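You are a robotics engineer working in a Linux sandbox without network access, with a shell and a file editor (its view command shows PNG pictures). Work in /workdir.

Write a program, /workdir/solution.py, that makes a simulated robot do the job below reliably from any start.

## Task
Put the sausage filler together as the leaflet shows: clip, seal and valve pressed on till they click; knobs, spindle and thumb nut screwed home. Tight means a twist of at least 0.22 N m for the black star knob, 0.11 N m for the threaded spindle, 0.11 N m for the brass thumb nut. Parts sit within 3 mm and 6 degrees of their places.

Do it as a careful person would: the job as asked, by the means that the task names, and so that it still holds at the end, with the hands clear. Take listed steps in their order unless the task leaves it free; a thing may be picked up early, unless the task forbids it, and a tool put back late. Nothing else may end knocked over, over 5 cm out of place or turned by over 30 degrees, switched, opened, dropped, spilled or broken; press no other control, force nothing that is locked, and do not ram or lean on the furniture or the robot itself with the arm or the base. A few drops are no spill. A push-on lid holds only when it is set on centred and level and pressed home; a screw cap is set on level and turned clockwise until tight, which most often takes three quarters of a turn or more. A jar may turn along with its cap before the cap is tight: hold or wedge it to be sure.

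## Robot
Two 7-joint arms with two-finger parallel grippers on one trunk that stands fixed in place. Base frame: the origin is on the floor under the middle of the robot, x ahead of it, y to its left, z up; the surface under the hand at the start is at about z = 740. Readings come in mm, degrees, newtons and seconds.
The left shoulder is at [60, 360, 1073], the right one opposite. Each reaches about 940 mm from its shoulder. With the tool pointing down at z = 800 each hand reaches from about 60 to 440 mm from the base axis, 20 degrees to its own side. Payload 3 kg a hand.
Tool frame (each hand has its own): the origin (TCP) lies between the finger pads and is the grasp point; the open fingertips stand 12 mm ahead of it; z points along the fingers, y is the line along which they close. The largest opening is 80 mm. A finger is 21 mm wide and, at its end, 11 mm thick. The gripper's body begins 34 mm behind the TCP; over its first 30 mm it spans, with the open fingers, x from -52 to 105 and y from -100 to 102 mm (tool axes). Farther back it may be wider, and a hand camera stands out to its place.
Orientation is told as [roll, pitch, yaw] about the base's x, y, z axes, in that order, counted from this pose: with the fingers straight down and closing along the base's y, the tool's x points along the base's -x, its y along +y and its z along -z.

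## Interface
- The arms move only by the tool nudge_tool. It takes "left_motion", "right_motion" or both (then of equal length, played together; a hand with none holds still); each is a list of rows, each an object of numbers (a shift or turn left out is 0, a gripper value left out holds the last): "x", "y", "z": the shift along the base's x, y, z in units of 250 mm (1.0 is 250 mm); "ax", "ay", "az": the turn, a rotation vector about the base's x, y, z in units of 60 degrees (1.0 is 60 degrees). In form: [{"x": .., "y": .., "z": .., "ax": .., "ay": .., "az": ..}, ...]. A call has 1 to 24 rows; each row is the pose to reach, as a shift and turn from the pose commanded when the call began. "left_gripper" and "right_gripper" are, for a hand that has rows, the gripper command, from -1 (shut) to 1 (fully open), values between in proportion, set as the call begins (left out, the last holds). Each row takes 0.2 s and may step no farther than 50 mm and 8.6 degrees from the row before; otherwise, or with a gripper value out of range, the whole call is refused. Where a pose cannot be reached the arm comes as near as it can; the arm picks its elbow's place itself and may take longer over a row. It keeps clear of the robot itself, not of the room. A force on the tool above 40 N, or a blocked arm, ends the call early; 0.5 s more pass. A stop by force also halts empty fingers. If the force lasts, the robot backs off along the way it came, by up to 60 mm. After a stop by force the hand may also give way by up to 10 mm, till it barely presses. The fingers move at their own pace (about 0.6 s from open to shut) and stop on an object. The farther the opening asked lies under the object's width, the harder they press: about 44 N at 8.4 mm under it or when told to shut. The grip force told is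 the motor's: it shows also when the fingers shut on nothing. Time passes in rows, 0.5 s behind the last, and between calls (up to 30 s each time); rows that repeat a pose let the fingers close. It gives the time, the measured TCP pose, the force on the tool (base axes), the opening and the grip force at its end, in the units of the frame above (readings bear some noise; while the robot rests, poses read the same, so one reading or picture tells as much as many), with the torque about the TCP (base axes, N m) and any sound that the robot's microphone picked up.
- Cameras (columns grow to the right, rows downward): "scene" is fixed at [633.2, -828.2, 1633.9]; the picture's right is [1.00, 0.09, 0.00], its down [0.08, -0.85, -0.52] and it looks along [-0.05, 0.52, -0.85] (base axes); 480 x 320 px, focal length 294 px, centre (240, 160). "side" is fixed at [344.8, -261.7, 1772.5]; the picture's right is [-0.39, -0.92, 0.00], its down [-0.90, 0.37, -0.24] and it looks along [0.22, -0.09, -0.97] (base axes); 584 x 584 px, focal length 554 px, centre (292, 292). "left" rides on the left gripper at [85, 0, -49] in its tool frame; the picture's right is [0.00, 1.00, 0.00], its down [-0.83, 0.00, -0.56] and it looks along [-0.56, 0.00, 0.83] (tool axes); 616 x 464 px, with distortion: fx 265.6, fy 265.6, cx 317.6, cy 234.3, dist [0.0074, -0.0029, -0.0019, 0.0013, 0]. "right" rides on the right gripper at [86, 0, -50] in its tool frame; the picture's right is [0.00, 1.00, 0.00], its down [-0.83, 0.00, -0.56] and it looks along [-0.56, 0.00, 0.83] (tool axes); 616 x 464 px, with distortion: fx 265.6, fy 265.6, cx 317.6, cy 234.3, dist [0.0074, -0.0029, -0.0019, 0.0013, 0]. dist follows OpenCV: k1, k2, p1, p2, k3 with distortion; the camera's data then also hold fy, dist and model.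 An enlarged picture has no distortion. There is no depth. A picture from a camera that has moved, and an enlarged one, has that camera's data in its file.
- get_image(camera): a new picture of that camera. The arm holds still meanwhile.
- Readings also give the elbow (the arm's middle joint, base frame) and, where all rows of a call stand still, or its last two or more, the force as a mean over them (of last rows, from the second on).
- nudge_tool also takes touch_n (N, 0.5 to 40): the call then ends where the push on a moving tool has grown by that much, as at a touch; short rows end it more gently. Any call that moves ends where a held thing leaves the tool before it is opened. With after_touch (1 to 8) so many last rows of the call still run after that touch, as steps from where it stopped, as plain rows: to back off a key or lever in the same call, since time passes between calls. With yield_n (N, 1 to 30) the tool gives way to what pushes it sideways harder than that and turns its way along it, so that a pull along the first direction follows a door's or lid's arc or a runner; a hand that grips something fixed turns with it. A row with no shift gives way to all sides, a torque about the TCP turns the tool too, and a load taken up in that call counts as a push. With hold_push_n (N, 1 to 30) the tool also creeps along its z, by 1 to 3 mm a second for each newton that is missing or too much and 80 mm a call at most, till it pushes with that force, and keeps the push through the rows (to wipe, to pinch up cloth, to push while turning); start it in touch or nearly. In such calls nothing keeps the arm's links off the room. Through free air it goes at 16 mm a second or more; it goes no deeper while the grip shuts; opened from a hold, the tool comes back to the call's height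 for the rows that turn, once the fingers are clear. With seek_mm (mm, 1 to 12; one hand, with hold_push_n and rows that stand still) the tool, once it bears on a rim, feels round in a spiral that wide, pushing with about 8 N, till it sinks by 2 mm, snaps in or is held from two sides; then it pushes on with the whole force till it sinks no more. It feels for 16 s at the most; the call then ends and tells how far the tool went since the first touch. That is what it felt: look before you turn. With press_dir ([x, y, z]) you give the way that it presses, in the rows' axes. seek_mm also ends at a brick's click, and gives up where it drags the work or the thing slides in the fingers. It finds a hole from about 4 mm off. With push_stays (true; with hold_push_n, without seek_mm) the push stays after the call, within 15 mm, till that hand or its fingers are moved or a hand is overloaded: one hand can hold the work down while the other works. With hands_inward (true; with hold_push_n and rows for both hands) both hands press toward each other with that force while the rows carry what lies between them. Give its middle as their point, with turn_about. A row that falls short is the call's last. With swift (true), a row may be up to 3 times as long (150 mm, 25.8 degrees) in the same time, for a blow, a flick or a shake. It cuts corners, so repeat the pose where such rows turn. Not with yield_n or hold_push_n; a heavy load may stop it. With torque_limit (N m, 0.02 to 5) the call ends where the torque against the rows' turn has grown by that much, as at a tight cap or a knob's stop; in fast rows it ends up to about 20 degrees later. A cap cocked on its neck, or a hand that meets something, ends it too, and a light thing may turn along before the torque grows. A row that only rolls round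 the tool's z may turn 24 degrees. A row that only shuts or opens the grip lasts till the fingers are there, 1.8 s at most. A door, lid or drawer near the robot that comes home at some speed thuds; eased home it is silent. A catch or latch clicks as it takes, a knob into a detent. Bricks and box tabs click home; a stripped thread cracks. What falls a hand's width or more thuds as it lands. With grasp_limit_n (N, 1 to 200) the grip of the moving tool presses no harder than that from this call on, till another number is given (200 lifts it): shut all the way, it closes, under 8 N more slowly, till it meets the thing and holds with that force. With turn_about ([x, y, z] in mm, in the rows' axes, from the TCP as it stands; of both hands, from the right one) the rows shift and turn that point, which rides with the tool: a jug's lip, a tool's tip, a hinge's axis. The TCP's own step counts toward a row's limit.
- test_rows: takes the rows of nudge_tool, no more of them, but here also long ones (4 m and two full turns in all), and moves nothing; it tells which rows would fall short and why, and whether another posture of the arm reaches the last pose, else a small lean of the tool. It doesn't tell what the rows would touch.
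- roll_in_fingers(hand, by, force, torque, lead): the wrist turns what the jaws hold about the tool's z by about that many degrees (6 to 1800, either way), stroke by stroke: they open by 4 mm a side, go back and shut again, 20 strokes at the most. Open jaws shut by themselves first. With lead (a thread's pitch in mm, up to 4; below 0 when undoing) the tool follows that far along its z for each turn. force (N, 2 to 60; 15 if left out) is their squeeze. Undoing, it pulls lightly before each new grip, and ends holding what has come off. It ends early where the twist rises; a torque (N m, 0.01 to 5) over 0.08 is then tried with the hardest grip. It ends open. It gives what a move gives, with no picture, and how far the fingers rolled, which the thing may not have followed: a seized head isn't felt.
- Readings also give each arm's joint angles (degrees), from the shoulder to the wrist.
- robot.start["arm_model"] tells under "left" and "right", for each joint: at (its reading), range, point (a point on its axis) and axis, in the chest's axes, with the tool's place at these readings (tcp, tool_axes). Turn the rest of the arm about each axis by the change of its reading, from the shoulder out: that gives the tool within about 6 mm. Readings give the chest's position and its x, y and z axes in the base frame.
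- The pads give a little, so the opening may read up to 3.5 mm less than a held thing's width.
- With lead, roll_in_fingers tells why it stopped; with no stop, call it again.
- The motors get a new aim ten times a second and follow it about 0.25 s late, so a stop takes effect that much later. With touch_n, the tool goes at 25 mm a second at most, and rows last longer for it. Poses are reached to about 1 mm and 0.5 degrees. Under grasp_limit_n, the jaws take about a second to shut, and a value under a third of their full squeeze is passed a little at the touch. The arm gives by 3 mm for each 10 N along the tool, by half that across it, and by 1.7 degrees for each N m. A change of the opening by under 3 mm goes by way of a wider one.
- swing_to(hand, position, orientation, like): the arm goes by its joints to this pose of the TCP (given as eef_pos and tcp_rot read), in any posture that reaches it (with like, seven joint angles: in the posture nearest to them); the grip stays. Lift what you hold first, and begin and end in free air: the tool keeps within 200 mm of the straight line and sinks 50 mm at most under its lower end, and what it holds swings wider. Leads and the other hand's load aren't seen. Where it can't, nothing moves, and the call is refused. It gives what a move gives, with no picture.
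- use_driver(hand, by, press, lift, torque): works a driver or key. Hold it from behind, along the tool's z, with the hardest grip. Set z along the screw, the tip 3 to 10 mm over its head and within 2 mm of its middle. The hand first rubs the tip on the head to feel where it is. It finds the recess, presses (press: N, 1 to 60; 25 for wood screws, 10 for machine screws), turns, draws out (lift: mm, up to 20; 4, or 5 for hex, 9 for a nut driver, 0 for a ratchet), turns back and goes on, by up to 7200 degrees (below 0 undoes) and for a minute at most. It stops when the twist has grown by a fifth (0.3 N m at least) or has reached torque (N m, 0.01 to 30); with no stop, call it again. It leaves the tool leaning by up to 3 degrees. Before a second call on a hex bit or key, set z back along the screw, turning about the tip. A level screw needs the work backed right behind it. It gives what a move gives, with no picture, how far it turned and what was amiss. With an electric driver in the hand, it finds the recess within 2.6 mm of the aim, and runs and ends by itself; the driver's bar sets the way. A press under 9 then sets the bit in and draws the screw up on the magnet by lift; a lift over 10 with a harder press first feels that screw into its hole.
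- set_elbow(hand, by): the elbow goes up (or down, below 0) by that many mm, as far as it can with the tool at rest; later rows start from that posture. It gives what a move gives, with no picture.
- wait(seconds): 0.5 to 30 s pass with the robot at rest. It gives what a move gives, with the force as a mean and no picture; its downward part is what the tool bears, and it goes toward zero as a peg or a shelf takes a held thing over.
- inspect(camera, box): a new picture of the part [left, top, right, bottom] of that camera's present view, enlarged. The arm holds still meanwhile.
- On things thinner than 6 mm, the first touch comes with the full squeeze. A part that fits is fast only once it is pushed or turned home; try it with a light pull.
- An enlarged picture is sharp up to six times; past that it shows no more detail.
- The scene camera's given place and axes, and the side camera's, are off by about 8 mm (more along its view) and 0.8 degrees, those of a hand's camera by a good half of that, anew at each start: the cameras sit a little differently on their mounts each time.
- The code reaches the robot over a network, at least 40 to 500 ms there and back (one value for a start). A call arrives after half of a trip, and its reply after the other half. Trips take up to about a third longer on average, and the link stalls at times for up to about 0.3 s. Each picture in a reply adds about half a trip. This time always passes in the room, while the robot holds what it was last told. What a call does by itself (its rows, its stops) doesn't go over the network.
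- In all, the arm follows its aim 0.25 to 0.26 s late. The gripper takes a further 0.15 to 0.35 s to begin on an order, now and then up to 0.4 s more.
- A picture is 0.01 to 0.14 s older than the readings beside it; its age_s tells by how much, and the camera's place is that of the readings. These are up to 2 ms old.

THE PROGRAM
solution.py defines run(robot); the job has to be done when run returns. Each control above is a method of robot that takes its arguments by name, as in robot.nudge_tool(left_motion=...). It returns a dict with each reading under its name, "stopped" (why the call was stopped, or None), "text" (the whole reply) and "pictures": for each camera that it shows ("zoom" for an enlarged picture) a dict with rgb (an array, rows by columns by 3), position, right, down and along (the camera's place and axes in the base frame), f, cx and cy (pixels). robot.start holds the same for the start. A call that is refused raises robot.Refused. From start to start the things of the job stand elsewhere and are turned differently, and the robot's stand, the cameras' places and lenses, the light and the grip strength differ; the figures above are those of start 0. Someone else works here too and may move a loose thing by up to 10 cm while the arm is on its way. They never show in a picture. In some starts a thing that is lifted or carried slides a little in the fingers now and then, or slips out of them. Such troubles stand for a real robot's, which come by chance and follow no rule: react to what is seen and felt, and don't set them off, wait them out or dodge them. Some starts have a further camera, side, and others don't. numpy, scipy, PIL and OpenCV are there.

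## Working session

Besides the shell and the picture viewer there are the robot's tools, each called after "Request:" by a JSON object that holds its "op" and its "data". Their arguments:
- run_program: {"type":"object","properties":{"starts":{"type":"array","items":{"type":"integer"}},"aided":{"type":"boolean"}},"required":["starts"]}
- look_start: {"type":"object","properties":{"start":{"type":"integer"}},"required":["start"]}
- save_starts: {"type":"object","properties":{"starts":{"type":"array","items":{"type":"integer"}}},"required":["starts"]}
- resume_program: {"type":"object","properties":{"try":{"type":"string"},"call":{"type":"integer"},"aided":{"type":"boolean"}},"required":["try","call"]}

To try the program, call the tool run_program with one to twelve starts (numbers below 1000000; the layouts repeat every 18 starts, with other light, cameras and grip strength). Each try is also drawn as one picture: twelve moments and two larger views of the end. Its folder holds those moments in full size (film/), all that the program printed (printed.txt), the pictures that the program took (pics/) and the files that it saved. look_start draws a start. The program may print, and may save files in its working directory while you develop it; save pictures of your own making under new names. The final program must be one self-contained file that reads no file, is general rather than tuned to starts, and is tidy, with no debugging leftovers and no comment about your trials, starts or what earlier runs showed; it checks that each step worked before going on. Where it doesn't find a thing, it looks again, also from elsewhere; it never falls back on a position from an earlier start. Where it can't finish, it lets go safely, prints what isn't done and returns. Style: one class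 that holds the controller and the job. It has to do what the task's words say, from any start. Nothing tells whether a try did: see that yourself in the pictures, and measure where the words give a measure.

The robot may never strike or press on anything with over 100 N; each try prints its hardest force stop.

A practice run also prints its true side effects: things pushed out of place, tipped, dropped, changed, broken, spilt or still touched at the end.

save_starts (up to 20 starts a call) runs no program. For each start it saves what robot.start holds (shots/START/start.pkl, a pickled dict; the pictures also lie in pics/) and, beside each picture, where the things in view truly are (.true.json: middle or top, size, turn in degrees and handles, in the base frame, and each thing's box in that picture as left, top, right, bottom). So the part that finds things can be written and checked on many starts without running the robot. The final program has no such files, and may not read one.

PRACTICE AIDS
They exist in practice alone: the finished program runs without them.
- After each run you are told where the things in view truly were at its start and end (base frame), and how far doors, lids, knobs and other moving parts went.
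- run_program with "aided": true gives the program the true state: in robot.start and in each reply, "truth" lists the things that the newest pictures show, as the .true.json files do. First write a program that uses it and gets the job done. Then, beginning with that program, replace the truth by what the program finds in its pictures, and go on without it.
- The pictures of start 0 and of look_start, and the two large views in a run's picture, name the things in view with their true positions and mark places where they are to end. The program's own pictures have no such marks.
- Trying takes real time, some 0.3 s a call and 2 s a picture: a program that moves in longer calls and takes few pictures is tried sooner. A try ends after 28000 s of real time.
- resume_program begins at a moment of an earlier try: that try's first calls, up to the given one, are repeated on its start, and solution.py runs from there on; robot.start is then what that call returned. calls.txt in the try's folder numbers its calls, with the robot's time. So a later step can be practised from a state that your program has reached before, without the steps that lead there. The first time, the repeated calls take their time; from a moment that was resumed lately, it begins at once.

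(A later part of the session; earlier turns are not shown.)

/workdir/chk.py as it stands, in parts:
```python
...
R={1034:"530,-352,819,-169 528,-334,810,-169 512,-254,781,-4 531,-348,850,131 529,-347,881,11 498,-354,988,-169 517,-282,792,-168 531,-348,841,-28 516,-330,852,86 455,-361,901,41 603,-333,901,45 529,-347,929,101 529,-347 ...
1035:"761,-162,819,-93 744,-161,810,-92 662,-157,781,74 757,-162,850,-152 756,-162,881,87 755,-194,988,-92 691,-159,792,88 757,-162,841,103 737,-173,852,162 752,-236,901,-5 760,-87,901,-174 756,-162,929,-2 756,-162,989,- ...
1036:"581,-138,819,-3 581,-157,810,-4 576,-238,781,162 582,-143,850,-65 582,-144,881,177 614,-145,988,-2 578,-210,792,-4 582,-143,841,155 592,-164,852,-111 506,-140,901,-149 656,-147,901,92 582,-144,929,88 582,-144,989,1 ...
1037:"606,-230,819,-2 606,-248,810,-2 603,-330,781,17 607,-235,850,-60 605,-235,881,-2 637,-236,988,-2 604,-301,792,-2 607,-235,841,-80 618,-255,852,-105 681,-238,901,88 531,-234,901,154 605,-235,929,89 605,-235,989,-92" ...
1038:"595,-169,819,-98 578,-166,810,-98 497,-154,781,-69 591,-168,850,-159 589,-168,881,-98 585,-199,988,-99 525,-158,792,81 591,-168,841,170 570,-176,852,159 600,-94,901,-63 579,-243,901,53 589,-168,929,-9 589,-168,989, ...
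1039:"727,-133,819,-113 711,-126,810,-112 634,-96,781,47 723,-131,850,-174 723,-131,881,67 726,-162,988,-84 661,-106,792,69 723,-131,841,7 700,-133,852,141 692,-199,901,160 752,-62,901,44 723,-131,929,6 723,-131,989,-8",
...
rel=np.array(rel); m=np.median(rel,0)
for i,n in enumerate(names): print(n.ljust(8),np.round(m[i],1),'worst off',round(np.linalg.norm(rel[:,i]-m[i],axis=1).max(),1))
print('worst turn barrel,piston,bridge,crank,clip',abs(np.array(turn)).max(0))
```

Request:
{"op": "run_program", "data": {"starts": [1071,1089,1058,1059,1060,1061,1062,1063,1064,1065,1066,1067]}}

```text
start 1071: the program ran to its end; ended at 1744 s after 763 calls; force stops 0; side effects: none; picture: runs/051_start1071/film.png
truly, at the start (base frame, mm): green filler base middle [762.0, -161.0, 819.0], turned -92.0 degrees; filled steel barrel middle [830.0, 97.0, 790.0], turned 14.0 degrees; white nozzle middle [510.0, -240.0, 754.0], turned 98.0 degrees; white piston middle [597.0, 164.0, 760.0], turned -94.0 degrees; green bridge bar middle [719.0, -347.0, 747.0], turned 172.0 degrees; crank middle [581.0, -431.0, 762.0], turned 159.0 degrees; red nozzle clip middle [702.0, -3.0, 764.0], turned 50.0 degrees; orange seal ring middle [614.0, -211.0, 744.0], turned 103.0 degrees; blue air valve middle [720.0, -461.0, 781.0], turned -91.0 degrees; black star knob middle [500.0, -340.0, 753.0], turned 178.0 degrees; black star knob middle [670.0, -530.0, 753.0], turned 74.0 degrees; threaded spindle middle [772.0, -462.0, 803.0], turned -91.0 degrees; brass thumb nut middle [581.0, -515.0, 751.0], turned -112.0 degrees; black crown knob middle [648.0, 315.0, 753.0], turned -90.0 degrees; three-armed crown middle [553.0, 285.0, 749.0], turned -90.0 degrees;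 steel skewer middle [528.0, 405.0, 823.0], turned -90.0 degrees
truly, at the end (base frame, mm): green filler base middle [762.0, -161.0, 819.0], turned -92.0 degrees; filled steel barrel middle [745.0, -160.0, 810.0], turned -93.0 degrees; white nozzle middle [663.0, -156.0, 781.0], turned 71.0 degrees; white piston middle [758.0, -162.0, 850.0], turned -154.0 degrees; green bridge bar middle [756.0, -161.0, 881.0], turned -92.0 degrees; crank middle [755.0, -192.0, 988.0], turned -92.0 degrees; red nozzle clip middle [692.0, -157.0, 792.0], turned 87.0 degrees; orange seal ring middle [758.0, -162.0, 841.0], turned 98.0 degrees; blue air valve middle [737.0, -171.0, 852.0], turned 161.0 degrees; black star knob middle [759.0, -86.0, 901.0], turned 5.0 degrees; black star knob middle [754.0, -236.0, 901.0], turned -175.0 degrees; threaded spindle middle [756.0, -161.0, 929.0], turned -2.0 degrees; brass thumb nut middle [756.0, -161.0, 989.0], turned -64.0 degrees; blue dripping dish middle [140.0, -673.0, 754.0], turned -180.0 degrees; rotisserie middle [-10.0, -838.0, 807.0], turned -180.0 degrees
Trying again, since the clip slipped out of the fingers.
The filler is put together.

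start 1089: the program ran to its end; ended at 1740 s after 747 calls; force stops 0; side effects: none; picture: runs/051_start1089/film.png
truly, at the start (base frame, mm): green filler base middle [762.0, -161.0, 819.0], turned -92.0 degrees; filled steel barrel middle [830.0, 97.0, 790.0], turned 14.0 degrees; white nozzle middle [510.0, -240.0, 754.0], turned 98.0 degrees; white piston middle [597.0, 164.0, 760.0], turned -94.0 degrees; green bridge bar middle [719.0, -347.0, 747.0], turned 172.0 degrees; crank middle [581.0, -431.0, 762.0], turned 159.0 degrees; red nozzle clip middle [702.0, -3.0, 764.0], turned 50.0 degrees; orange seal ring middle [614.0, -211.0, 744.0], turned 103.0 degrees; blue air valve middle [720.0, -461.0, 781.0], turned -91.0 degrees; black star knob middle [500.0, -340.0, 753.0], turned 178.0 degrees; black star knob middle [670.0, -530.0, 753.0], turned 74.0 degrees; threaded spindle middle [772.0, -462.0, 803.0], turned -91.0 degrees; brass thumb nut middle [581.0, -515.0, 751.0], turned -112.0 degrees; three-armed crown middle [553.0, 285.0, 749.0], turned -90.0 degrees
truly, at the end (base frame, mm): green filler base middle [762.0, -161.0, 819.0], turned -92.0 degrees; filled steel barrel middle [744.0, -160.0, 810.0], turned -92.0 degrees; white nozzle middle [662.0, -156.0, 781.0], turned 73.0 degrees; white piston middle [757.0, -160.0, 850.0], turned -154.0 degrees; green bridge bar middle [756.0, -161.0, 881.0], turned -92.0 degrees; crank middle [756.0, -192.0, 988.0], turned -92.0 degrees; red nozzle clip middle [691.0, -157.0, 792.0], turned 87.0 degrees; orange seal ring middle [757.0, -160.0, 841.0], turned 100.0 degrees; blue air valve middle [737.0, -170.0, 852.0], turned 162.0 degrees; black star knob middle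 [759.0, -86.0, 901.0], turned 3.0 degrees; black star knob middle [753.0, -236.0, 901.0], turned -176.0 degrees; threaded spindle middle [756.0, -161.0, 929.0], turned -1.0 degrees; brass thumb nut middle [756.0, -161.0, 989.0], turned -40.0 degrees; blue dripping dish middle [140.0, -673.0, 754.0], turned -180.0 degrees; rotisserie middle [-10.0, -838.0, 807.0], turned -180.0 degrees
Trying again, since the barrel slipped out of the fingers.
The filler is put together.

start 1058: the program ran to its end; ended at 1597 s after 767 calls; force stops 0; side effects: none; picture: runs/051_start1058/film.png
truly, at the start (base frame, mm): green filler base middle [712.0, -148.0, 819.0], turned 92.0 degrees; filled steel barrel middle [719.0, 72.0, 790.0], turned 150.0 degrees; white nozzle middle [573.0, -148.0, 754.0], turned 63.0 degrees; white piston middle [527.0, 146.0, 760.0], turned -177.0 degrees; green bridge bar middle [693.0, -321.0, 747.0], turned 159.0 degrees; crank middle [592.0, -15.0, 762.0], turned 62.0 degrees; red nozzle clip middle [610.0, -423.0, 764.0], turned 64.0 degrees; orange seal ring middle [484.0, 5.0, 744.0], turned 111.0 degrees; blue air valve middle [689.0, -422.0, 781.0], turned -92.0 degrees; black star knob middle [518.0, -559.0, 753.0], turned 29.0 degrees; black star knob middle [514.0, -355.0, 753.0], turned -39.0 degrees; threaded spindle middle [741.0, -424.0, 803.0], turned -92.0 degrees; brass thumb nut middle [725.0, -524.0, 751.0], turned -131.0 degrees; spindle block middle [719.0, -423.0, 757.0], turned -92.0 degrees; three-armed crown middle [503.0, 285.0, 749.0], turned -90.0 degrees; black crown knob middle [598.0, 315.0, 753.0], turned -90.0 degrees
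truly, at the end (base frame, mm): green filler base middle [638.0, -123.0, 819.0], turned 43.0 degrees; filled steel barrel middle [651.0, -136.0, 810.0], turned 43.0 degrees; white nozzle middle [706.0, -196.0, 781.0], turned 71.0 degrees; white piston middle [642.0, -127.0, 850.0], turned -19.0 degrees; green bridge bar middle [641.0, -127.0, 881.0], turned -137.0 degrees; crank middle [663.0, -105.0, 988.0], turned 45.0 degrees; red nozzle clip middle [687.0, -175.0, 792.0], turned -138.0 degrees; orange seal ring middle [642.0, -127.0, 841.0], turned 138.0 degrees; blue air valve middle [663.0, -134.0, 852.0], turned -62.0 degrees; black star knob middle [587.0, -178.0, 901.0], turned 75.0 degrees; black star knob middle [697.0, -77.0, 901.0], turned 138.0 degrees; threaded spindle middle [641.0, -127.0, 929.0], turned 45.0 degrees; brass thumb nut middle [641.0, -127.0, 989.0], turned -66.0 degrees; blue dripping dish middle [90.0, -673.0, 754.0], turned -180.0 degrees; rotisserie middle [-60.0, -838.0, 807.0], turned -180.0 degrees; steel skewer middle [478.0, 495.0, 823.0], turned -90.0 degrees
Trying again, since the seal is not where it was.
The filler is put together.

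start 1059: the program ran to its end; ended at 1855 s after 918 calls; force stops 0; side effects: none; picture: runs/051_start1059/film.png
truly, at the start (base frame, mm): green filler base middle [679.0, -178.0, 819.0], turned 2.0 degrees; filled steel barrel middle [729.0, 60.0, 790.0], turned -146.0 degrees; white nozzle middle [438.0, -213.0, 754.0], turned 95.0 degrees; white piston middle [520.0, 95.0, 760.0], turned -87.0 degrees; green bridge bar middle [617.0, -488.0, 747.0], turned 97.0 degrees; crank middle [497.0, -244.0, 762.0], turned 86.0 degrees; red nozzle clip middle [437.0, 60.0, 764.0], turned -19.0 degrees; orange seal ring middle [499.0, -76.0, 744.0], turned -67.0 degrees; blue air valve middle [691.0, -460.0, 781.0], turned -80.0 degrees; black star knob middle [473.0, -532.0, 753.0], turned 140.0 degrees; black star knob middle [756.0, -316.0, 753.0], turned -53.0 degrees; threaded spindle middle [742.0, -451.0, 803.0], turned -80.0 degrees; brass thumb nut middle [630.0, -359.0, 751.0], turned 52.0 degrees; three-armed crown middle [503.0, 285.0, 749.0], turned -90.0 degrees; black crown knob middle [598.0, 315.0, 753.0], turned -90.0 degrees; spindle block middle [720.0, -455.0, 757.0], turned -80.0 degrees
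truly, at the end (base frame, mm): green filler base middle [679.0, -178.0, 819.0], turned 2.0 degrees; filled steel barrel middle [680.0, -195.0, 810.0], turned 2.0 degrees; white nozzle middle [682.0, -277.0, 781.0], turned 2.0 degrees; white piston middle [680.0, -183.0, 850.0], turned -59.0 degrees; green bridge bar middle [680.0, -184.0, 881.0], turned 2.0 degrees; crank middle [712.0, -182.0, 988.0], turned 2.0 degrees; red nozzle clip middle [681.0, -248.0, 792.0], turned 1.0 degrees; orange seal ring middle [680.0, -183.0, 841.0], turned -48.0 degrees; blue air valve middle [692.0, -203.0, 852.0], turned -102.0 degrees; black star knob middle [604.0, -186.0, 901.0], turned -143.0 degrees; black star knob middle [754.0, -180.0, 901.0], turned -83.0 degrees; threaded spindle middle [680.0, -184.0, 929.0], turned -178.0 degrees; brass thumb nut middle [680.0, -184.0, 989.0], turned -149.0 degrees; blue dripping dish middle [90.0, -673.0, 754.0], turned -180.0 degrees; rotisserie middle [-60.0, -838.0, 807.0], turned -180.0 degrees; steel skewer middle [478.0, 495.0, 823.0], turned -90.0 degrees
Trying again, since the nozzle slipped out of the fingers.
Trying again, since the crank slipped out of the fingers.
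Trying again, since the nut slipped out of the fingers.
The filler is put together.

start 1060: the program ran to its end; ended at 2113 s after 896 calls; force stops 0; side effects: none; picture: runs/051_start1060/film.png
truly, at the start (base frame, mm): green filler base middle [822.0, -309.0, 819.0], turned 21.0 degrees; filled steel barrel middle [837.0, -61.0, 790.0], turned 104.0 degrees; white nozzle middle [584.0, -214.0, 754.0], turned 99.0 degrees; white piston middle [683.0, 147.0, 760.0], turned 90.0 degrees; green bridge bar middle [666.0, -409.0, 747.0], turned -90.0 degrees; crank middle [549.0, -542.0, 762.0], turned -80.0 degrees; red nozzle clip middle [775.0, -179.0, 764.0], turned 24.0 degrees; orange seal ring middle [644.0, 27.0, 744.0], turned 145.0 degrees; blue air valve middle [843.0, -476.0, 781.0], turned -61.0 degrees; black star knob middle [599.0, -385.0, 753.0], turned -147.0 degrees; black star knob middle [573.0, -455.0, 753.0], turned 19.0 degrees; threaded spindle middle [888.0, -450.0, 803.0], turned -61.0 degrees; brass thumb nut middle [667.0, -117.0, 751.0], turned -154.0 degrees; three-armed crown middle [603.0, 285.0, 749.0], turned -90.0 degrees; black crown knob middle [698.0, 315.0, 753.0], turned -90.0 degrees; steel skewer middle [578.0, 405.0, 823.0], turned -90.0 degrees
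truly, at the end (base frame, mm): green filler base middle [759.0, -280.0, 819.0], turned -77.0 degrees; filled steel barrel middle [742.0, -284.0, 810.0], turned -76.0 degrees; white nozzle middle [662.0, -303.0, 781.0], turned -20.0 degrees; white piston middle [755.0, -280.0, 850.0], turned -135.0 degrees; green bridge bar middle [753.0, -281.0, 881.0], turned -77.0 degrees; crank middle [762.0, -311.0, 988.0], turned -76.0 degrees; red nozzle clip middle [690.0, -296.0, 792.0], turned -76.0 degrees; orange seal ring middle [755.0, -280.0, 841.0], turned 163.0 degrees; blue air valve middle [739.0, -296.0, 852.0], turned 179.0 degrees; black star knob middle [770.0, -354.0, 901.0], turned -102.0 degrees; black star knob middle [737.0, -208.0, 901.0], turned 77.0 degrees; threaded spindle middle [753.0, -281.0, 929.0], turned 104.0 degrees; brass thumb nut middle [753.0, -281.0, 989.0], turned -24.0 degrees; blue dripping dish middle [190.0, -673.0, 754.0], turned -180.0 degrees; rotisserie middle [40.0, -838.0, 807.0], turned -180.0 degrees; spit fork middle [29.0, -713.0, 753.0], turned -180.0 degrees
Trying again, since the piston slipped out of the fingers.
Trying again, since not in sight where it was: bridge.
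Trying again, since the bridge slipped out of the fingers.
Trying again, since not in sight where it was: knob 1.
The filler is put together.

start 1061: the program ran to its end; ended at 1601 s after 790 calls; force stops 0; side effects: none; picture: runs/051_start1061/film.png
truly, at the start (base frame, mm): green filler base middle [732.0, -251.0, 819.0], turned -115.0 degrees; filled steel barrel middle [716.0, 66.0, 790.0], turned -65.0 degrees; white nozzle middle [457.0, -73.0, 754.0], turned 103.0 degrees; white piston middle [578.0, 131.0, 760.0], turned 122.0 degrees; green bridge bar middle [594.0, -288.0, 747.0], turned -91.0 degrees; crank middle [479.0, -241.0, 762.0], turned -153.0 degrees; red nozzle clip middle [443.0, -360.0, 764.0], turned -163.0 degrees; orange seal ring middle [574.0, -36.0, 744.0], turned 127.0 degrees; blue air valve middle [593.0, -467.0, 781.0], turned -86.0 degrees; black star knob middle [645.0, -611.0, 753.0], turned 29.0 degrees; black star knob middle [519.0, -442.0, 753.0], turned -112.0 degrees; threaded spindle middle [645.0, -463.0, 803.0], turned -86.0 degrees; brass thumb nut middle [678.0, -93.0, 751.0], turned 53.0 degrees; spindle block middle [623.0, -465.0, 757.0], turned -86.0 degrees; three-armed crown middle [503.0, 285.0, 749.0], turned -90.0 degrees; black crown knob middle [598.0, 315.0, 753.0], turned -90.0 degrees
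truly, at the end (base frame, mm): green filler base middle [731.0, -251.0, 819.0], turned -116.0 degrees; filled steel barrel middle [716.0, -243.0, 810.0], turned -116.0 degrees; white nozzle middle [643.0, -207.0, 781.0], turned 51.0 degrees; white piston middle [727.0, -249.0, 850.0], turned -176.0 degrees; green bridge bar middle [727.0, -248.0, 881.0], turned -116.0 degrees; crank middle [713.0, -276.0, 988.0], turned -117.0 degrees; red nozzle clip middle [669.0, -220.0, 792.0], turned 64.0 degrees; orange seal ring middle [727.0, -249.0, 841.0], turned -153.0 degrees; blue air valve middle [705.0, -250.0, 852.0], turned 136.0 degrees; black star knob middle [759.0, -181.0, 901.0], turned 97.0 degrees; black star knob middle [693.0, -316.0, 901.0], turned 31.0 degrees; threaded spindle middle [727.0, -248.0, 929.0], turned 153.0 degrees; brass thumb nut middle [727.0, -248.0, 989.0], turned -98.0 degrees; blue dripping dish middle [90.0, -673.0, 754.0], turned -180.0 degrees; rotisserie middle [-60.0, -838.0, 807.0], turned -180.0 degrees
Trying again, since the bridge is not where it was.
Trying again, since the knob 2 is not where it was.
The filler is put together.

start 1062: the program ran to its end; ended at 1592 s after 799 calls; force stops 0; side effects: none; picture: runs/051_start1062/film.png
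truly, at the start (base frame, mm): green filler base middle [733.0, -249.0, 819.0], turned 123.0 degrees; filled steel barrel middle [674.0, 2.0, 790.0], turned 55.0 degrees; white nozzle middle [459.0, -122.0, 754.0], turned 86.0 degrees; white piston middle [543.0, -32.0, 760.0], turned 107.0 degrees; green bridge bar middle [566.0, -485.0, 747.0], turned -94.0 degrees; crank middle [565.0, -129.0, 762.0], turned 148.0 degrees; red nozzle clip middle [651.0, -690.0, 764.0], turned 53.0 degrees; orange seal ring middle [527.0, -238.0, 744.0], turned -3.0 degrees; blue air valve middle [699.0, -477.0, 781.0], turned -73.0 degrees; black star knob middle [479.0, -369.0, 753.0], turned 171.0 degrees; black star knob middle [476.0, -437.0, 753.0], turned 156.0 degrees; threaded spindle middle [749.0, -461.0, 803.0], turned -73.0 degrees; brass thumb nut middle [636.0, -548.0, 751.0], turned -14.0 degrees; black crown knob middle [598.0, 215.0, 753.0], turned -90.0 degrees; three-armed crown middle [503.0, 185.0, 749.0], turned -90.0 degrees
truly, at the end (base frame, mm): green filler base middle [660.0, -265.0, 819.0], turned 74.0 degrees; filled steel barrel middle [678.0, -270.0, 810.0], turned 74.0 degrees; white nozzle middle [757.0, -293.0, 781.0], turned 150.0 degrees; white piston middle [666.0, -267.0, 850.0], turned 14.0 degrees; green bridge bar middle [665.0, -266.0, 881.0], turned -106.0 degrees; crank middle [696.0, -274.0, 988.0], turned -15.0 degrees; red nozzle clip middle [729.0, -285.0, 792.0], turned 73.0 degrees; orange seal ring middle [666.0, -267.0, 841.0], turned 86.0 degrees; blue air valve middle [688.0, -262.0, 852.0], turned -59.0 degrees; black star knob middle [644.0, -339.0, 901.0], turned -72.0 degrees; black star knob middle [685.0,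 -194.0, 901.0], turned -130.0 degrees; threaded spindle middle [665.0, -266.0, 929.0], turned -15.0 degrees; brass thumb nut middle [665.0, -266.0, 989.0], turned 87.0 degrees; blue dripping dish middle [90.0, -773.0, 754.0], turned -180.0 degrees; carrot round middle [495.0, 625.0, 761.0], turned -53.0 degrees
Trying again, since the nozzle has slid too far in the fingers.
Trying again, since the piston is not where it was.
The filler is put together.

start 1063: the program ran to its end; ended at 1497 s after 749 calls; force stops 0; side effects: none; picture: runs/051_start1063/film.png
truly, at the start (base frame, mm): green filler base middle [653.0, -188.0, 819.0], turned -90.0 degrees; filled steel barrel middle [652.0, -5.0, 790.0], turned 91.0 degrees; white nozzle middle [438.0, -302.0, 754.0], turned 113.0 degrees; white piston middle [464.0, -33.0, 760.0], turned -129.0 degrees; green bridge bar middle [702.0, -555.0, 747.0], turned 34.0 degrees; crank middle [511.0, -166.0, 762.0], turned -69.0 degrees; red nozzle clip middle [533.0, -286.0, 764.0], turned -115.0 degrees; orange seal ring middle [668.0, 155.0, 744.0], turned 148.0 degrees; blue air valve middle [559.0, -390.0, 781.0], turned -67.0 degrees; black star knob middle [431.0, -401.0, 753.0], turned 155.0 degrees; black star knob middle [768.0, -433.0, 753.0], turned -156.0 degrees; threaded spindle middle [607.0, -370.0, 803.0], turned -67.0 degrees; brass thumb nut middle [567.0, -524.0, 751.0], turned -103.0 degrees; spindle block middle [587.0, -378.0, 757.0], turned -67.0 degrees; sausage filler leaflet middle [872.0, -146.0, 873.0], turned -86.0 degrees; black crown knob middle [548.0, 265.0, 753.0], turned -90.0 degrees
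truly, at the end (base frame, mm): green filler base middle [653.0, -188.0, 819.0], turned -90.0 degrees; filled steel barrel middle [636.0, -187.0, 810.0], turned -91.0 degrees; white nozzle middle [554.0, -186.0, 781.0], turned -88.0 degrees; white piston middle [650.0, -187.0, 850.0], turned -152.0 degrees; green bridge bar middle [648.0, -188.0, 881.0], turned 90.0 degrees; crank middle [648.0, -219.0, 988.0], turned -90.0 degrees; red nozzle clip middle [583.0, -187.0, 792.0], turned -91.0 degrees; orange seal ring middle [650.0, -187.0, 841.0], turned 113.0 degrees; blue air valve middle [629.0, -198.0, 852.0], turned 162.0 degrees; black star knob middle [647.0, -263.0, 901.0], turned -54.0 degrees; black star knob middle [648.0, -113.0, 901.0], turned -55.0 degrees; threaded spindle middle [648.0, -188.0, 929.0], turned 0.0 degrees; brass thumb nut middle [648.0, -188.0, 989.0], turned -121.0 degrees; carrot round middle [445.0, 675.0, 761.0], turned -53.0 degrees; squash round middle [445.0, 600.0, 761.0], turned -90.0 degrees; blue dripping dish middle [40.0, -723.0, 754.0], turned -180.0 degrees
The filler is put together.

start 1064: the program ran to its end; ended at 1601 s after 779 calls; force stops 0; side effects: none; picture: runs/051_start1064/film.png
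truly, at the start (base frame, mm): green filler base middle [768.0, -214.0, 819.0], turned 6.0 degrees; filled steel barrel middle [547.0, 134.0, 790.0], turned 124.0 degrees; white nozzle middle [509.0, -75.0, 754.0], turned 60.0 degrees; white piston middle [788.0, 48.0, 760.0], turned 144.0 degrees; green bridge bar middle [615.0, -445.0, 747.0], turned -104.0 degrees; crank middle [512.0, -293.0, 762.0], turned -104.0 degrees; red nozzle clip middle [600.0, -208.0, 764.0], turned -31.0 degrees; orange seal ring middle [618.0, -38.0, 744.0], turned -31.0 degrees; blue air valve middle [816.0, -390.0, 781.0], turned -100.0 degrees; black star knob middle [641.0, -592.0, 753.0], turned 145.0 degrees; black star knob middle [709.0, -394.0, 753.0], turned 158.0 degrees; threaded spindle middle [867.0, -399.0, 803.0], turned -100.0 degrees; brass thumb nut middle [810.0, -496.0, 751.0], turned -141.0 degrees; sausage filler leaflet middle [1003.0, -93.0, 873.0], turned -95.0 degrees
truly, at the end (base frame, mm): green filler base middle [756.0, -214.0, 819.0], turned -26.0 degrees; filled steel barrel middle [747.0, -231.0, 810.0], turned -28.0 degrees; white nozzle middle [709.0, -304.0, 781.0], turned 134.0 degrees; white piston middle [753.0, -220.0, 850.0], turned -86.0 degrees; green bridge bar middle [754.0, -219.0, 881.0], turned -26.0 degrees; crank middle [782.0, -232.0, 988.0], turned -26.0 degrees; red nozzle clip middle [722.0, -278.0, 792.0], turned -27.0 degrees; orange seal ring middle [753.0, -220.0, 841.0], turned -43.0 degrees; blue air valve middle [754.0, -243.0, 852.0], turned -132.0 degrees; black star knob middle [686.0, -186.0, 901.0], turned -112.0 degrees; black star knob middle [820.0, -253.0, 901.0], turned -111.0 degrees; threaded spindle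 middle [754.0, -219.0, 929.0], turned 64.0 degrees; brass thumb nut middle [754.0, -219.0, 989.0], turned -67.0 degrees; blue dripping dish middle [140.0, -673.0, 754.0], turned -180.0 degrees; rotisserie middle [-10.0, -838.0, 807.0], turned -180.0 degrees
The filler is put together.

start 1065: the program ran to its end; ended at 1513 s after 743 calls; force stops 0; side effects: none; picture: runs/051_start1065/film.png
truly, at the start (base frame, mm): green filler base middle [671.0, 46.0, 819.0], turned -104.0 degrees; filled steel barrel middle [516.0, -242.0, 790.0], turned 128.0 degrees; white nozzle middle [397.0, -234.0, 754.0], turned 90.0 degrees; white piston middle [423.0, 152.0, 760.0], turned -160.0 degrees; green bridge bar middle [448.0, -462.0, 747.0], turned 174.0 degrees; crank middle [673.0, -484.0, 762.0], turned 168.0 degrees; red nozzle clip middle [499.0, -354.0, 764.0], turned 170.0 degrees; orange seal ring middle [467.0, 37.0, 744.0], turned 48.0 degrees; blue air valve middle [592.0, -394.0, 781.0], turned -103.0 degrees; black star knob middle [477.0, -122.0, 753.0], turned 94.0 degrees; black star knob middle [628.0, -316.0, 753.0], turned -177.0 degrees; threaded spindle middle [642.0, -405.0, 803.0], turned -103.0 degrees; brass thumb nut middle [664.0, -239.0, 751.0], turned -7.0 degrees; spindle block middle [621.0, -400.0, 757.0], turned -103.0 degrees; three-armed crown middle [453.0, 285.0, 749.0], turned -90.0 degrees; black crown knob middle [548.0, 315.0, 753.0], turned -90.0 degrees
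truly, at the end (base frame, mm): green filler base middle [671.0, 46.0, 819.0], turned -105.0 degrees; filled steel barrel middle [653.0, 51.0, 810.0], turned -106.0 degrees; white nozzle middle [574.0, 73.0, 781.0], turned -22.0 degrees; white piston middle [666.0, 48.0, 850.0], turned -167.0 degrees; green bridge bar middle [665.0, 47.0, 881.0], turned -105.0 degrees; crank middle [657.0, 17.0, 988.0], turned -105.0 degrees; red nozzle clip middle [602.0, 65.0, 792.0], turned -105.0 degrees; orange seal ring middle [666.0, 48.0, 841.0], turned 61.0 degrees; blue air valve middle [644.0, 43.0, 852.0], turned 162.0 degrees; black star knob middle [685.0, 120.0, 901.0], turned 173.0 degrees; black star knob middle [647.0, -25.0, 901.0], turned 48.0 degrees; threaded spindle middle [665.0, 47.0, 929.0], turned 165.0 degrees; brass thumb nut middle [665.0, 47.0, 989.0], turned -65.0 degrees; carrot round middle [445.0, 724.0, 761.0], turned -53.0 degrees; steel skewer middle [428.0, 495.0, 823.0], turned -90.0 degrees; squash round middle [445.0, 649.0, 761.0], turned -90.0 degrees
Trying again, since the barrel is not where it was.
The filler is put together.

start 1066: the program ran to its end; ended at 1592 s after 717 calls; force stops 0; side effects: none; picture: runs/051_start1066/film.png
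truly, at the start (base frame, mm): green filler base middle [655.0, -136.0, 819.0], turned -92.0 degrees; filled steel barrel middle [626.0, 86.0, 790.0], turned -161.0 degrees; white nozzle middle [480.0, -177.0, 754.0], turned 98.0 degrees; white piston middle [357.0, 84.0, 760.0], turned -1.0 degrees; green bridge bar middle [378.0, -417.0, 747.0], turned -114.0 degrees; crank middle [598.0, -563.0, 762.0], turned -27.0 degrees; red nozzle clip middle [719.0, -334.0, 764.0], turned 108.0 degrees; orange seal ring middle [460.0, 133.0, 744.0], turned 25.0 degrees; blue air valve middle [522.0, -314.0, 781.0], turned -108.0 degrees; black star knob middle [426.0, -73.0, 753.0], turned -1.0 degrees; black star knob middle [518.0, -53.0, 753.0], turned -99.0 degrees; threaded spindle middle [571.0, -331.0, 803.0], turned -108.0 degrees; brass thumb nut middle [405.0, -256.0, 751.0], turned -111.0 degrees; spindle block middle [551.0, -324.0, 757.0], turned -108.0 degrees; three-armed crown middle [403.0, 285.0, 749.0], turned -90.0 degrees; black crown knob middle [498.0, 315.0, 753.0], turned -90.0 degrees
truly, at the end (base frame, mm): green filler base middle [654.0, -136.0, 819.0], turned -92.0 degrees; filled steel barrel middle [636.0, -136.0, 810.0], turned -94.0 degrees; white nozzle middle [554.0, -131.0, 781.0], turned 44.0 degrees; white piston middle [649.0, -136.0, 850.0], turned -154.0 degrees; green bridge bar middle [649.0, -136.0, 881.0], turned -92.0 degrees; crank middle [649.0, -167.0, 988.0], turned -91.0 degrees; red nozzle clip middle [583.0, -132.0, 792.0], turned 87.0 degrees; orange seal ring middle [649.0, -136.0, 841.0], turned 21.0 degrees; blue air valve middle [628.0, -146.0, 852.0], turned 177.0 degrees; black star knob middle [651.0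, -61.0, 901.0], turned -178.0 degrees; black star knob middle [647.0, -210.0, 901.0], turned 124.0 degrees; threaded spindle middle [649.0, -136.0, 929.0], turned 0.0 degrees; brass thumb nut middle [649.0, -136.0, 989.0], turned -25.0 degrees
The filler is put together.

start 1067: the program ran to its end; ended at 1640 s after 737 calls; force stops 0; side effects: none; picture: runs/051_start1067/film.png
truly, at the start (base frame, mm): green filler base middle [725.0, -127.0, 819.0], turned 84.0 degrees; filled steel barrel middle [766.0, 104.0, 790.0], turned 92.0 degrees; white nozzle middle [435.0, -149.0, 754.0], turned 88.0 degrees; white piston middle [580.0, 132.0, 760.0], turned -86.0 degrees; green bridge bar middle [714.0, -533.0, 747.0], turned -81.0 degrees; crank middle [596.0, -294.0, 762.0], turned 89.0 degrees; red nozzle clip middle [687.0, -317.0, 764.0], turned 5.0 degrees; orange seal ring middle [558.0, -15.0, 744.0], turned 16.0 degrees; blue air valve middle [747.0, -316.0, 781.0], turned -77.0 degrees; black star knob middle [520.0, -178.0, 753.0], turned -6.0 degrees; black star knob middle [475.0, -605.0, 753.0], turned -19.0 degrees; threaded spindle middle [798.0, -304.0, 803.0], turned -77.0 degrees; brass thumb nut middle [499.0, -406.0, 751.0], turned -6.0 degrees; three-armed crown middle [503.0, 285.0, 749.0], turned -90.0 degrees
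truly, at the end (base frame, mm): green filler base middle [677.0, -115.0, 819.0], turned 52.0 degrees; filled steel barrel middle [691.0, -125.0, 810.0], turned 50.0 degrees; white nozzle middle [754.0, -179.0, 781.0], turned -144.0 degrees; white piston middle [681.0, -117.0, 850.0], turned -8.0 degrees; green bridge bar middle [681.0, -118.0, 881.0], turned -128.0 degrees; crank middle [702.0, -95.0, 988.0], turned 48.0 degrees; red nozzle clip middle [732.0, -160.0, 792.0], turned 50.0 degrees; orange seal ring middle [681.0, -117.0, 841.0], turned 86.0 degrees; blue air valve middle [703.0, -120.0, 852.0], turned -54.0 degrees; black star knob middle [727.0, -59.0, 901.0], turned -37.0 degrees; black star knob middle [635.0, -177.0, 901.0], turned 89.0 degrees; threaded spindle middle [681.0, -118.0, 929.0], turned 138.0 degrees; brass thumb nut middle [681.0, -118.0, 989.0], turned 157.0 degrees; blue dripping dish middle [90.0, -673.0, 754.0], turned -180.0 degrees; rotisserie middle [-60.0, -838.0, 807.0], turned -180.0 degrees; steel skewer middle [478.0, 495.0, 823.0], turned -90.0 degrees
Trying again, since the crank slipped out of the fingers.
The filler is put together.
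```

```bash
cd /workdir && cat > chk3.py <<'E'
s=open('chk.py').read()
new='''R={1071:"762,-161,819,-92 745,-160,810,-93 663,-156,781,71 758,-162,850,-154 756,-161,881,-92 755,-192,988,-92 692,-157,792,87 758,-162,841,98 737,-171,852,161 759,-86,901,5 754,-236,901,-175 756,-161,929,-2 756,-161,989,-64",
1089:"762,-161,819,-92 744,-160,810,-92 662,-156,781,73 757,-160,850,-154 756,-161,881,-92 756,-192,988,-92 691,-157,792,87 757,-160,841,100 737,-170,852,162 759,-86,901,3 753,-236,901,-176 756,-161,929,-1 756,-161,989,-40",
1058:"638,-123,819,43 651,-136,810,43 706,-196,781,71 642,-127,850,-19 641,-127,881,-137 663,-105,988,45 687,-175,792,-138 642,-127,841,138 663,-134,852,-62 587,-178,901,75 697,-77,901,138 641,-127,929,45 641,-127,989,-66",
1059:"679,-178,819,2 680,-195,810,2 682,-277,781,2 680,-183,850,-59 680,-184,881,2 712,-182,988,2 681,-248,792,1 680,-183,841,-48 692,-203,852,-102 604,-186,901,-143 754,-180,901,-83 680,-184,929,-178 680,-184,989,-149",
1060:"759,-280,819,-77 742,-284,810,-76 662,-303,781,-20 755,-280,850,-135 753,-281,881,-77 762,-311,988,-76 690,-296,792,-76 755,-280,841,163 739,-296,852,179 770,-354,901,-102 737,-208,901,77 753,-281,929,104 753,-281,989,-24",
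1061:"731,-251,819,-116 716,-243,810,-116 643,-207,781,51 727,-249,850,-176 727,-248,881,-116 713,-276,988,-117 669,-220,792,64 727,-249,841,-153 705,-250,852,136 759,-181,901,97 693,-316,901,31 727,-248,929,153 727,-248,989,-98",
1062:"660,-265,819,74 678,-270,810,74 757,-293,781,150 666,-267,850,14 665,-266,881,-106 696,-274,988,-15 729,-285,792,73 666,-267,841,86 688,-262,852,-59 644,-339,901,-72 685,-194,901,-130 665,-266,929,-15 665,-266,989,87",
1063:"653,-188,819,-90 636,-187,810,-91 554,-186,781,-88 650,-187,850,-152 648,-188,881,90 648,-219,988,-90 583,-187,792,-91 650,-187,841,113 629,-198,852,162 647,-263,901,-54 648,-113,901,-55 648,-188,929,0 648,-188,989,-121",
1064:"756,-214,819,-26 747,-231,810,-28 709,-304,781,134 753,-220,850,-86 754,-219,881,-26 782,-232,988,-26 722,-278,792,-27 753,-220,841,-43 754,-243,852,-132 686,-186,901,-112 820,-253,901,-111 754,-219,929,64 754,-219,989,-67",
1065:"671,46,819,-105 653,51,810,-106 574,73,781,-22 666,48,850,-167 665,47,881,-105 657,17,988,-105 602,65,792,-105 666,48,841,61 644,43,852,162 685,120,901,173 647,-25,901,48 665,47,929,165 665,47,989,-65",
1066:"654,-136,819,-92 636,-136,810,-94 554,-131,781,44 649,-136,850,-154 649,-136,881,-92 649,-167,988,-91 583,-132,792,87 649,-136,841,21 628,-146,852,177 651,-61,901,-178 647,-210,901,124 649,-136,929,0 649,-136,989,-25",
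1067:"677,-115,819,52 691,-125,810,50 754,-179,781,-144 681,-117,850,-8 681,-118,881,-128 702,-95,988,48 732,-160,792,50 681,-117,841,86 703,-120,852,-54 727,-59,901,-37 635,-177,901,89 681,-118,929,138 681,-118,989,157"}
'''
import numpy as np
np.set_printoptions(suppress=True,precision=1,linewidth=200)
exec(s[:s.index('R={')]+new+s[s.index('names='):])
print('each part against the part that carries it:')
P={'nozzle':(2,1),'clip':(6,1),'piston':(3,1),'seal':(7,3),'valve':(8,3)}
for n,(c,p) in P.items():
    D=[]
    for k,t in R.items():
        a=np.array([[float(v) for v in q.split(',')] for q in t.split()]); u=np.radians(a[p,3])
        D.append(np.r_[(a[c,:2]-a[p,:2])@np.array([[np.cos(u),-np.sin(u)],[np.sin(u),np.cos(u)]]),a[c,2]-a[p,2]])
    D=np.array(D); print(n.ljust(7),np.median(D,0),'worst off',round(np.linalg.norm(D-np.median(D,0),axis=1).max(),1))
E
python chk3.py; for d in runs/051_*; do cmp -s $d/solution.py solution.py || echo differs $d; done; cat runs/051_*/printed.txt | sed 's/Trying again, since //' | grep -c "slipped out"; grep -l "slipped out" runs/051_*/printed.txt | wc -l; grep -nEi "start [0-9]|trial|debug|truth|open\(|pickle|imwrite|layout" solution.py
```

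```text
barrel   [ -0.  -17.7 810. ] worst off 1.6
nozzle   [ -1.2 -99.9 781. ] worst off 2.2
piston   [ -0.1  -5.  850. ] worst off 2.2
bridge   [  0.2  -5.2 881. ] worst off 1.2
crank    [ 31.1   0.  988. ] worst off 1.0
clip     [ -0.8 -71.1 792. ] worst off 2.1
seal     [ -0.1  -5.  841. ] worst off 2.2
valve    [ 10.8 -24.9 852. ] worst off 2.1
knobA    [-75.1  -5.5 901. ] worst off 0.7
knobB    [ 74.9  -5.5 901. ] worst off 1.5
spindle  [  0.2  -5.2 929. ] worst off 1.2
nut      [  0.2  -5.2 989. ] worst off 1.2
worst turn barrel,piston,bridge,crank,clip [2. 2. 0. 1. 1.]
each part against the part that carries it:
nozzle  [ -0.3 -82.1 -29. ] worst off 1.1
clip    [ -0.3 -53.1 -18. ] worst off 1.2
piston  [-0.4 12.9 40. ] worst off 1.7
seal    [ 0.  0. -9.] worst off 0.0
valve   [22.6 -0.1  2. ] worst off 1.1
8
5
```

View /workdir/runs/051_start1060/film.png

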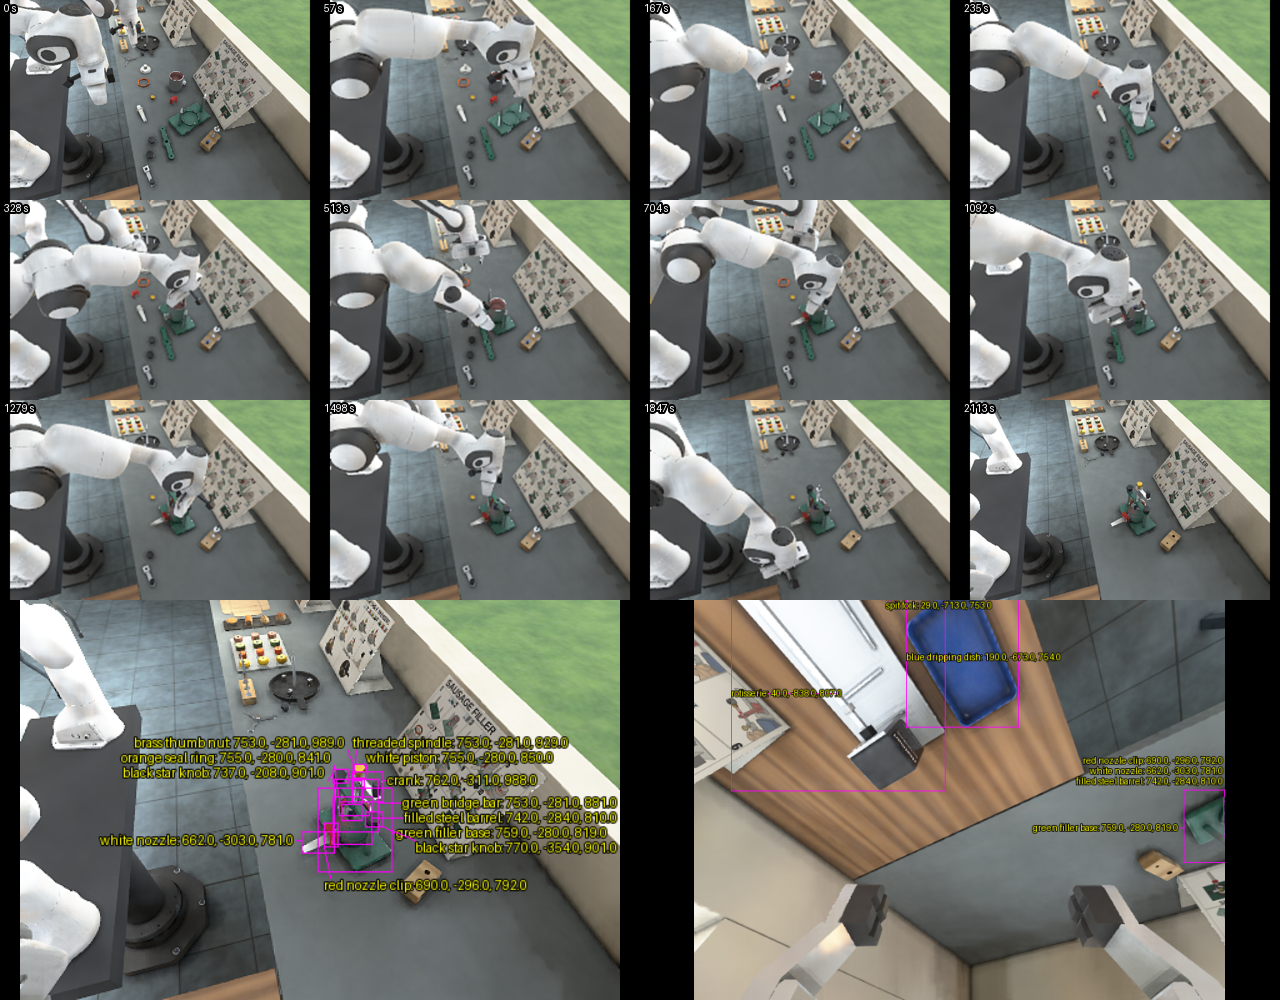

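View /workdir/runs/051_start1059/film.png

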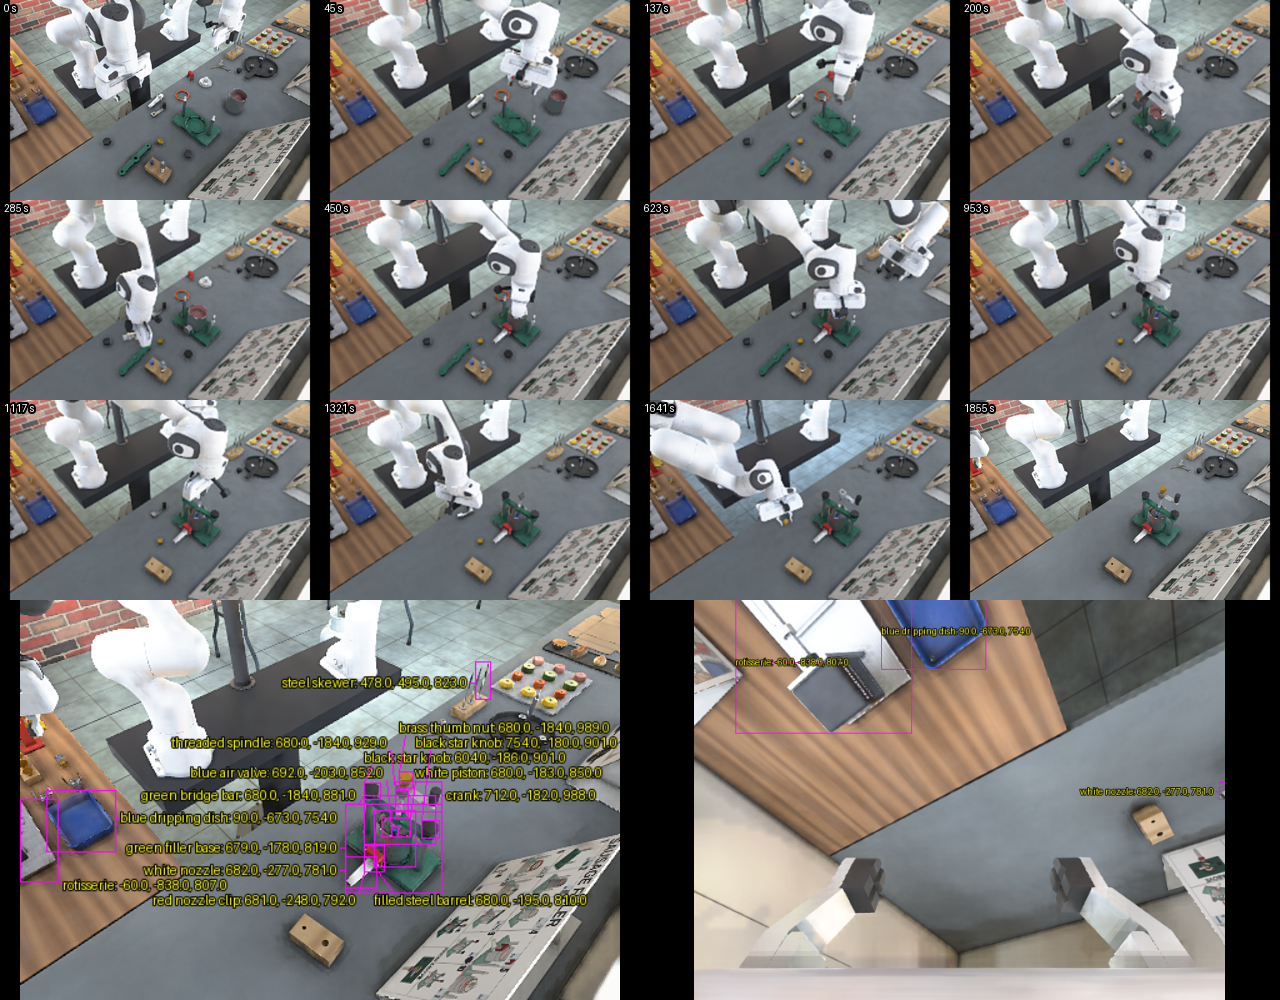

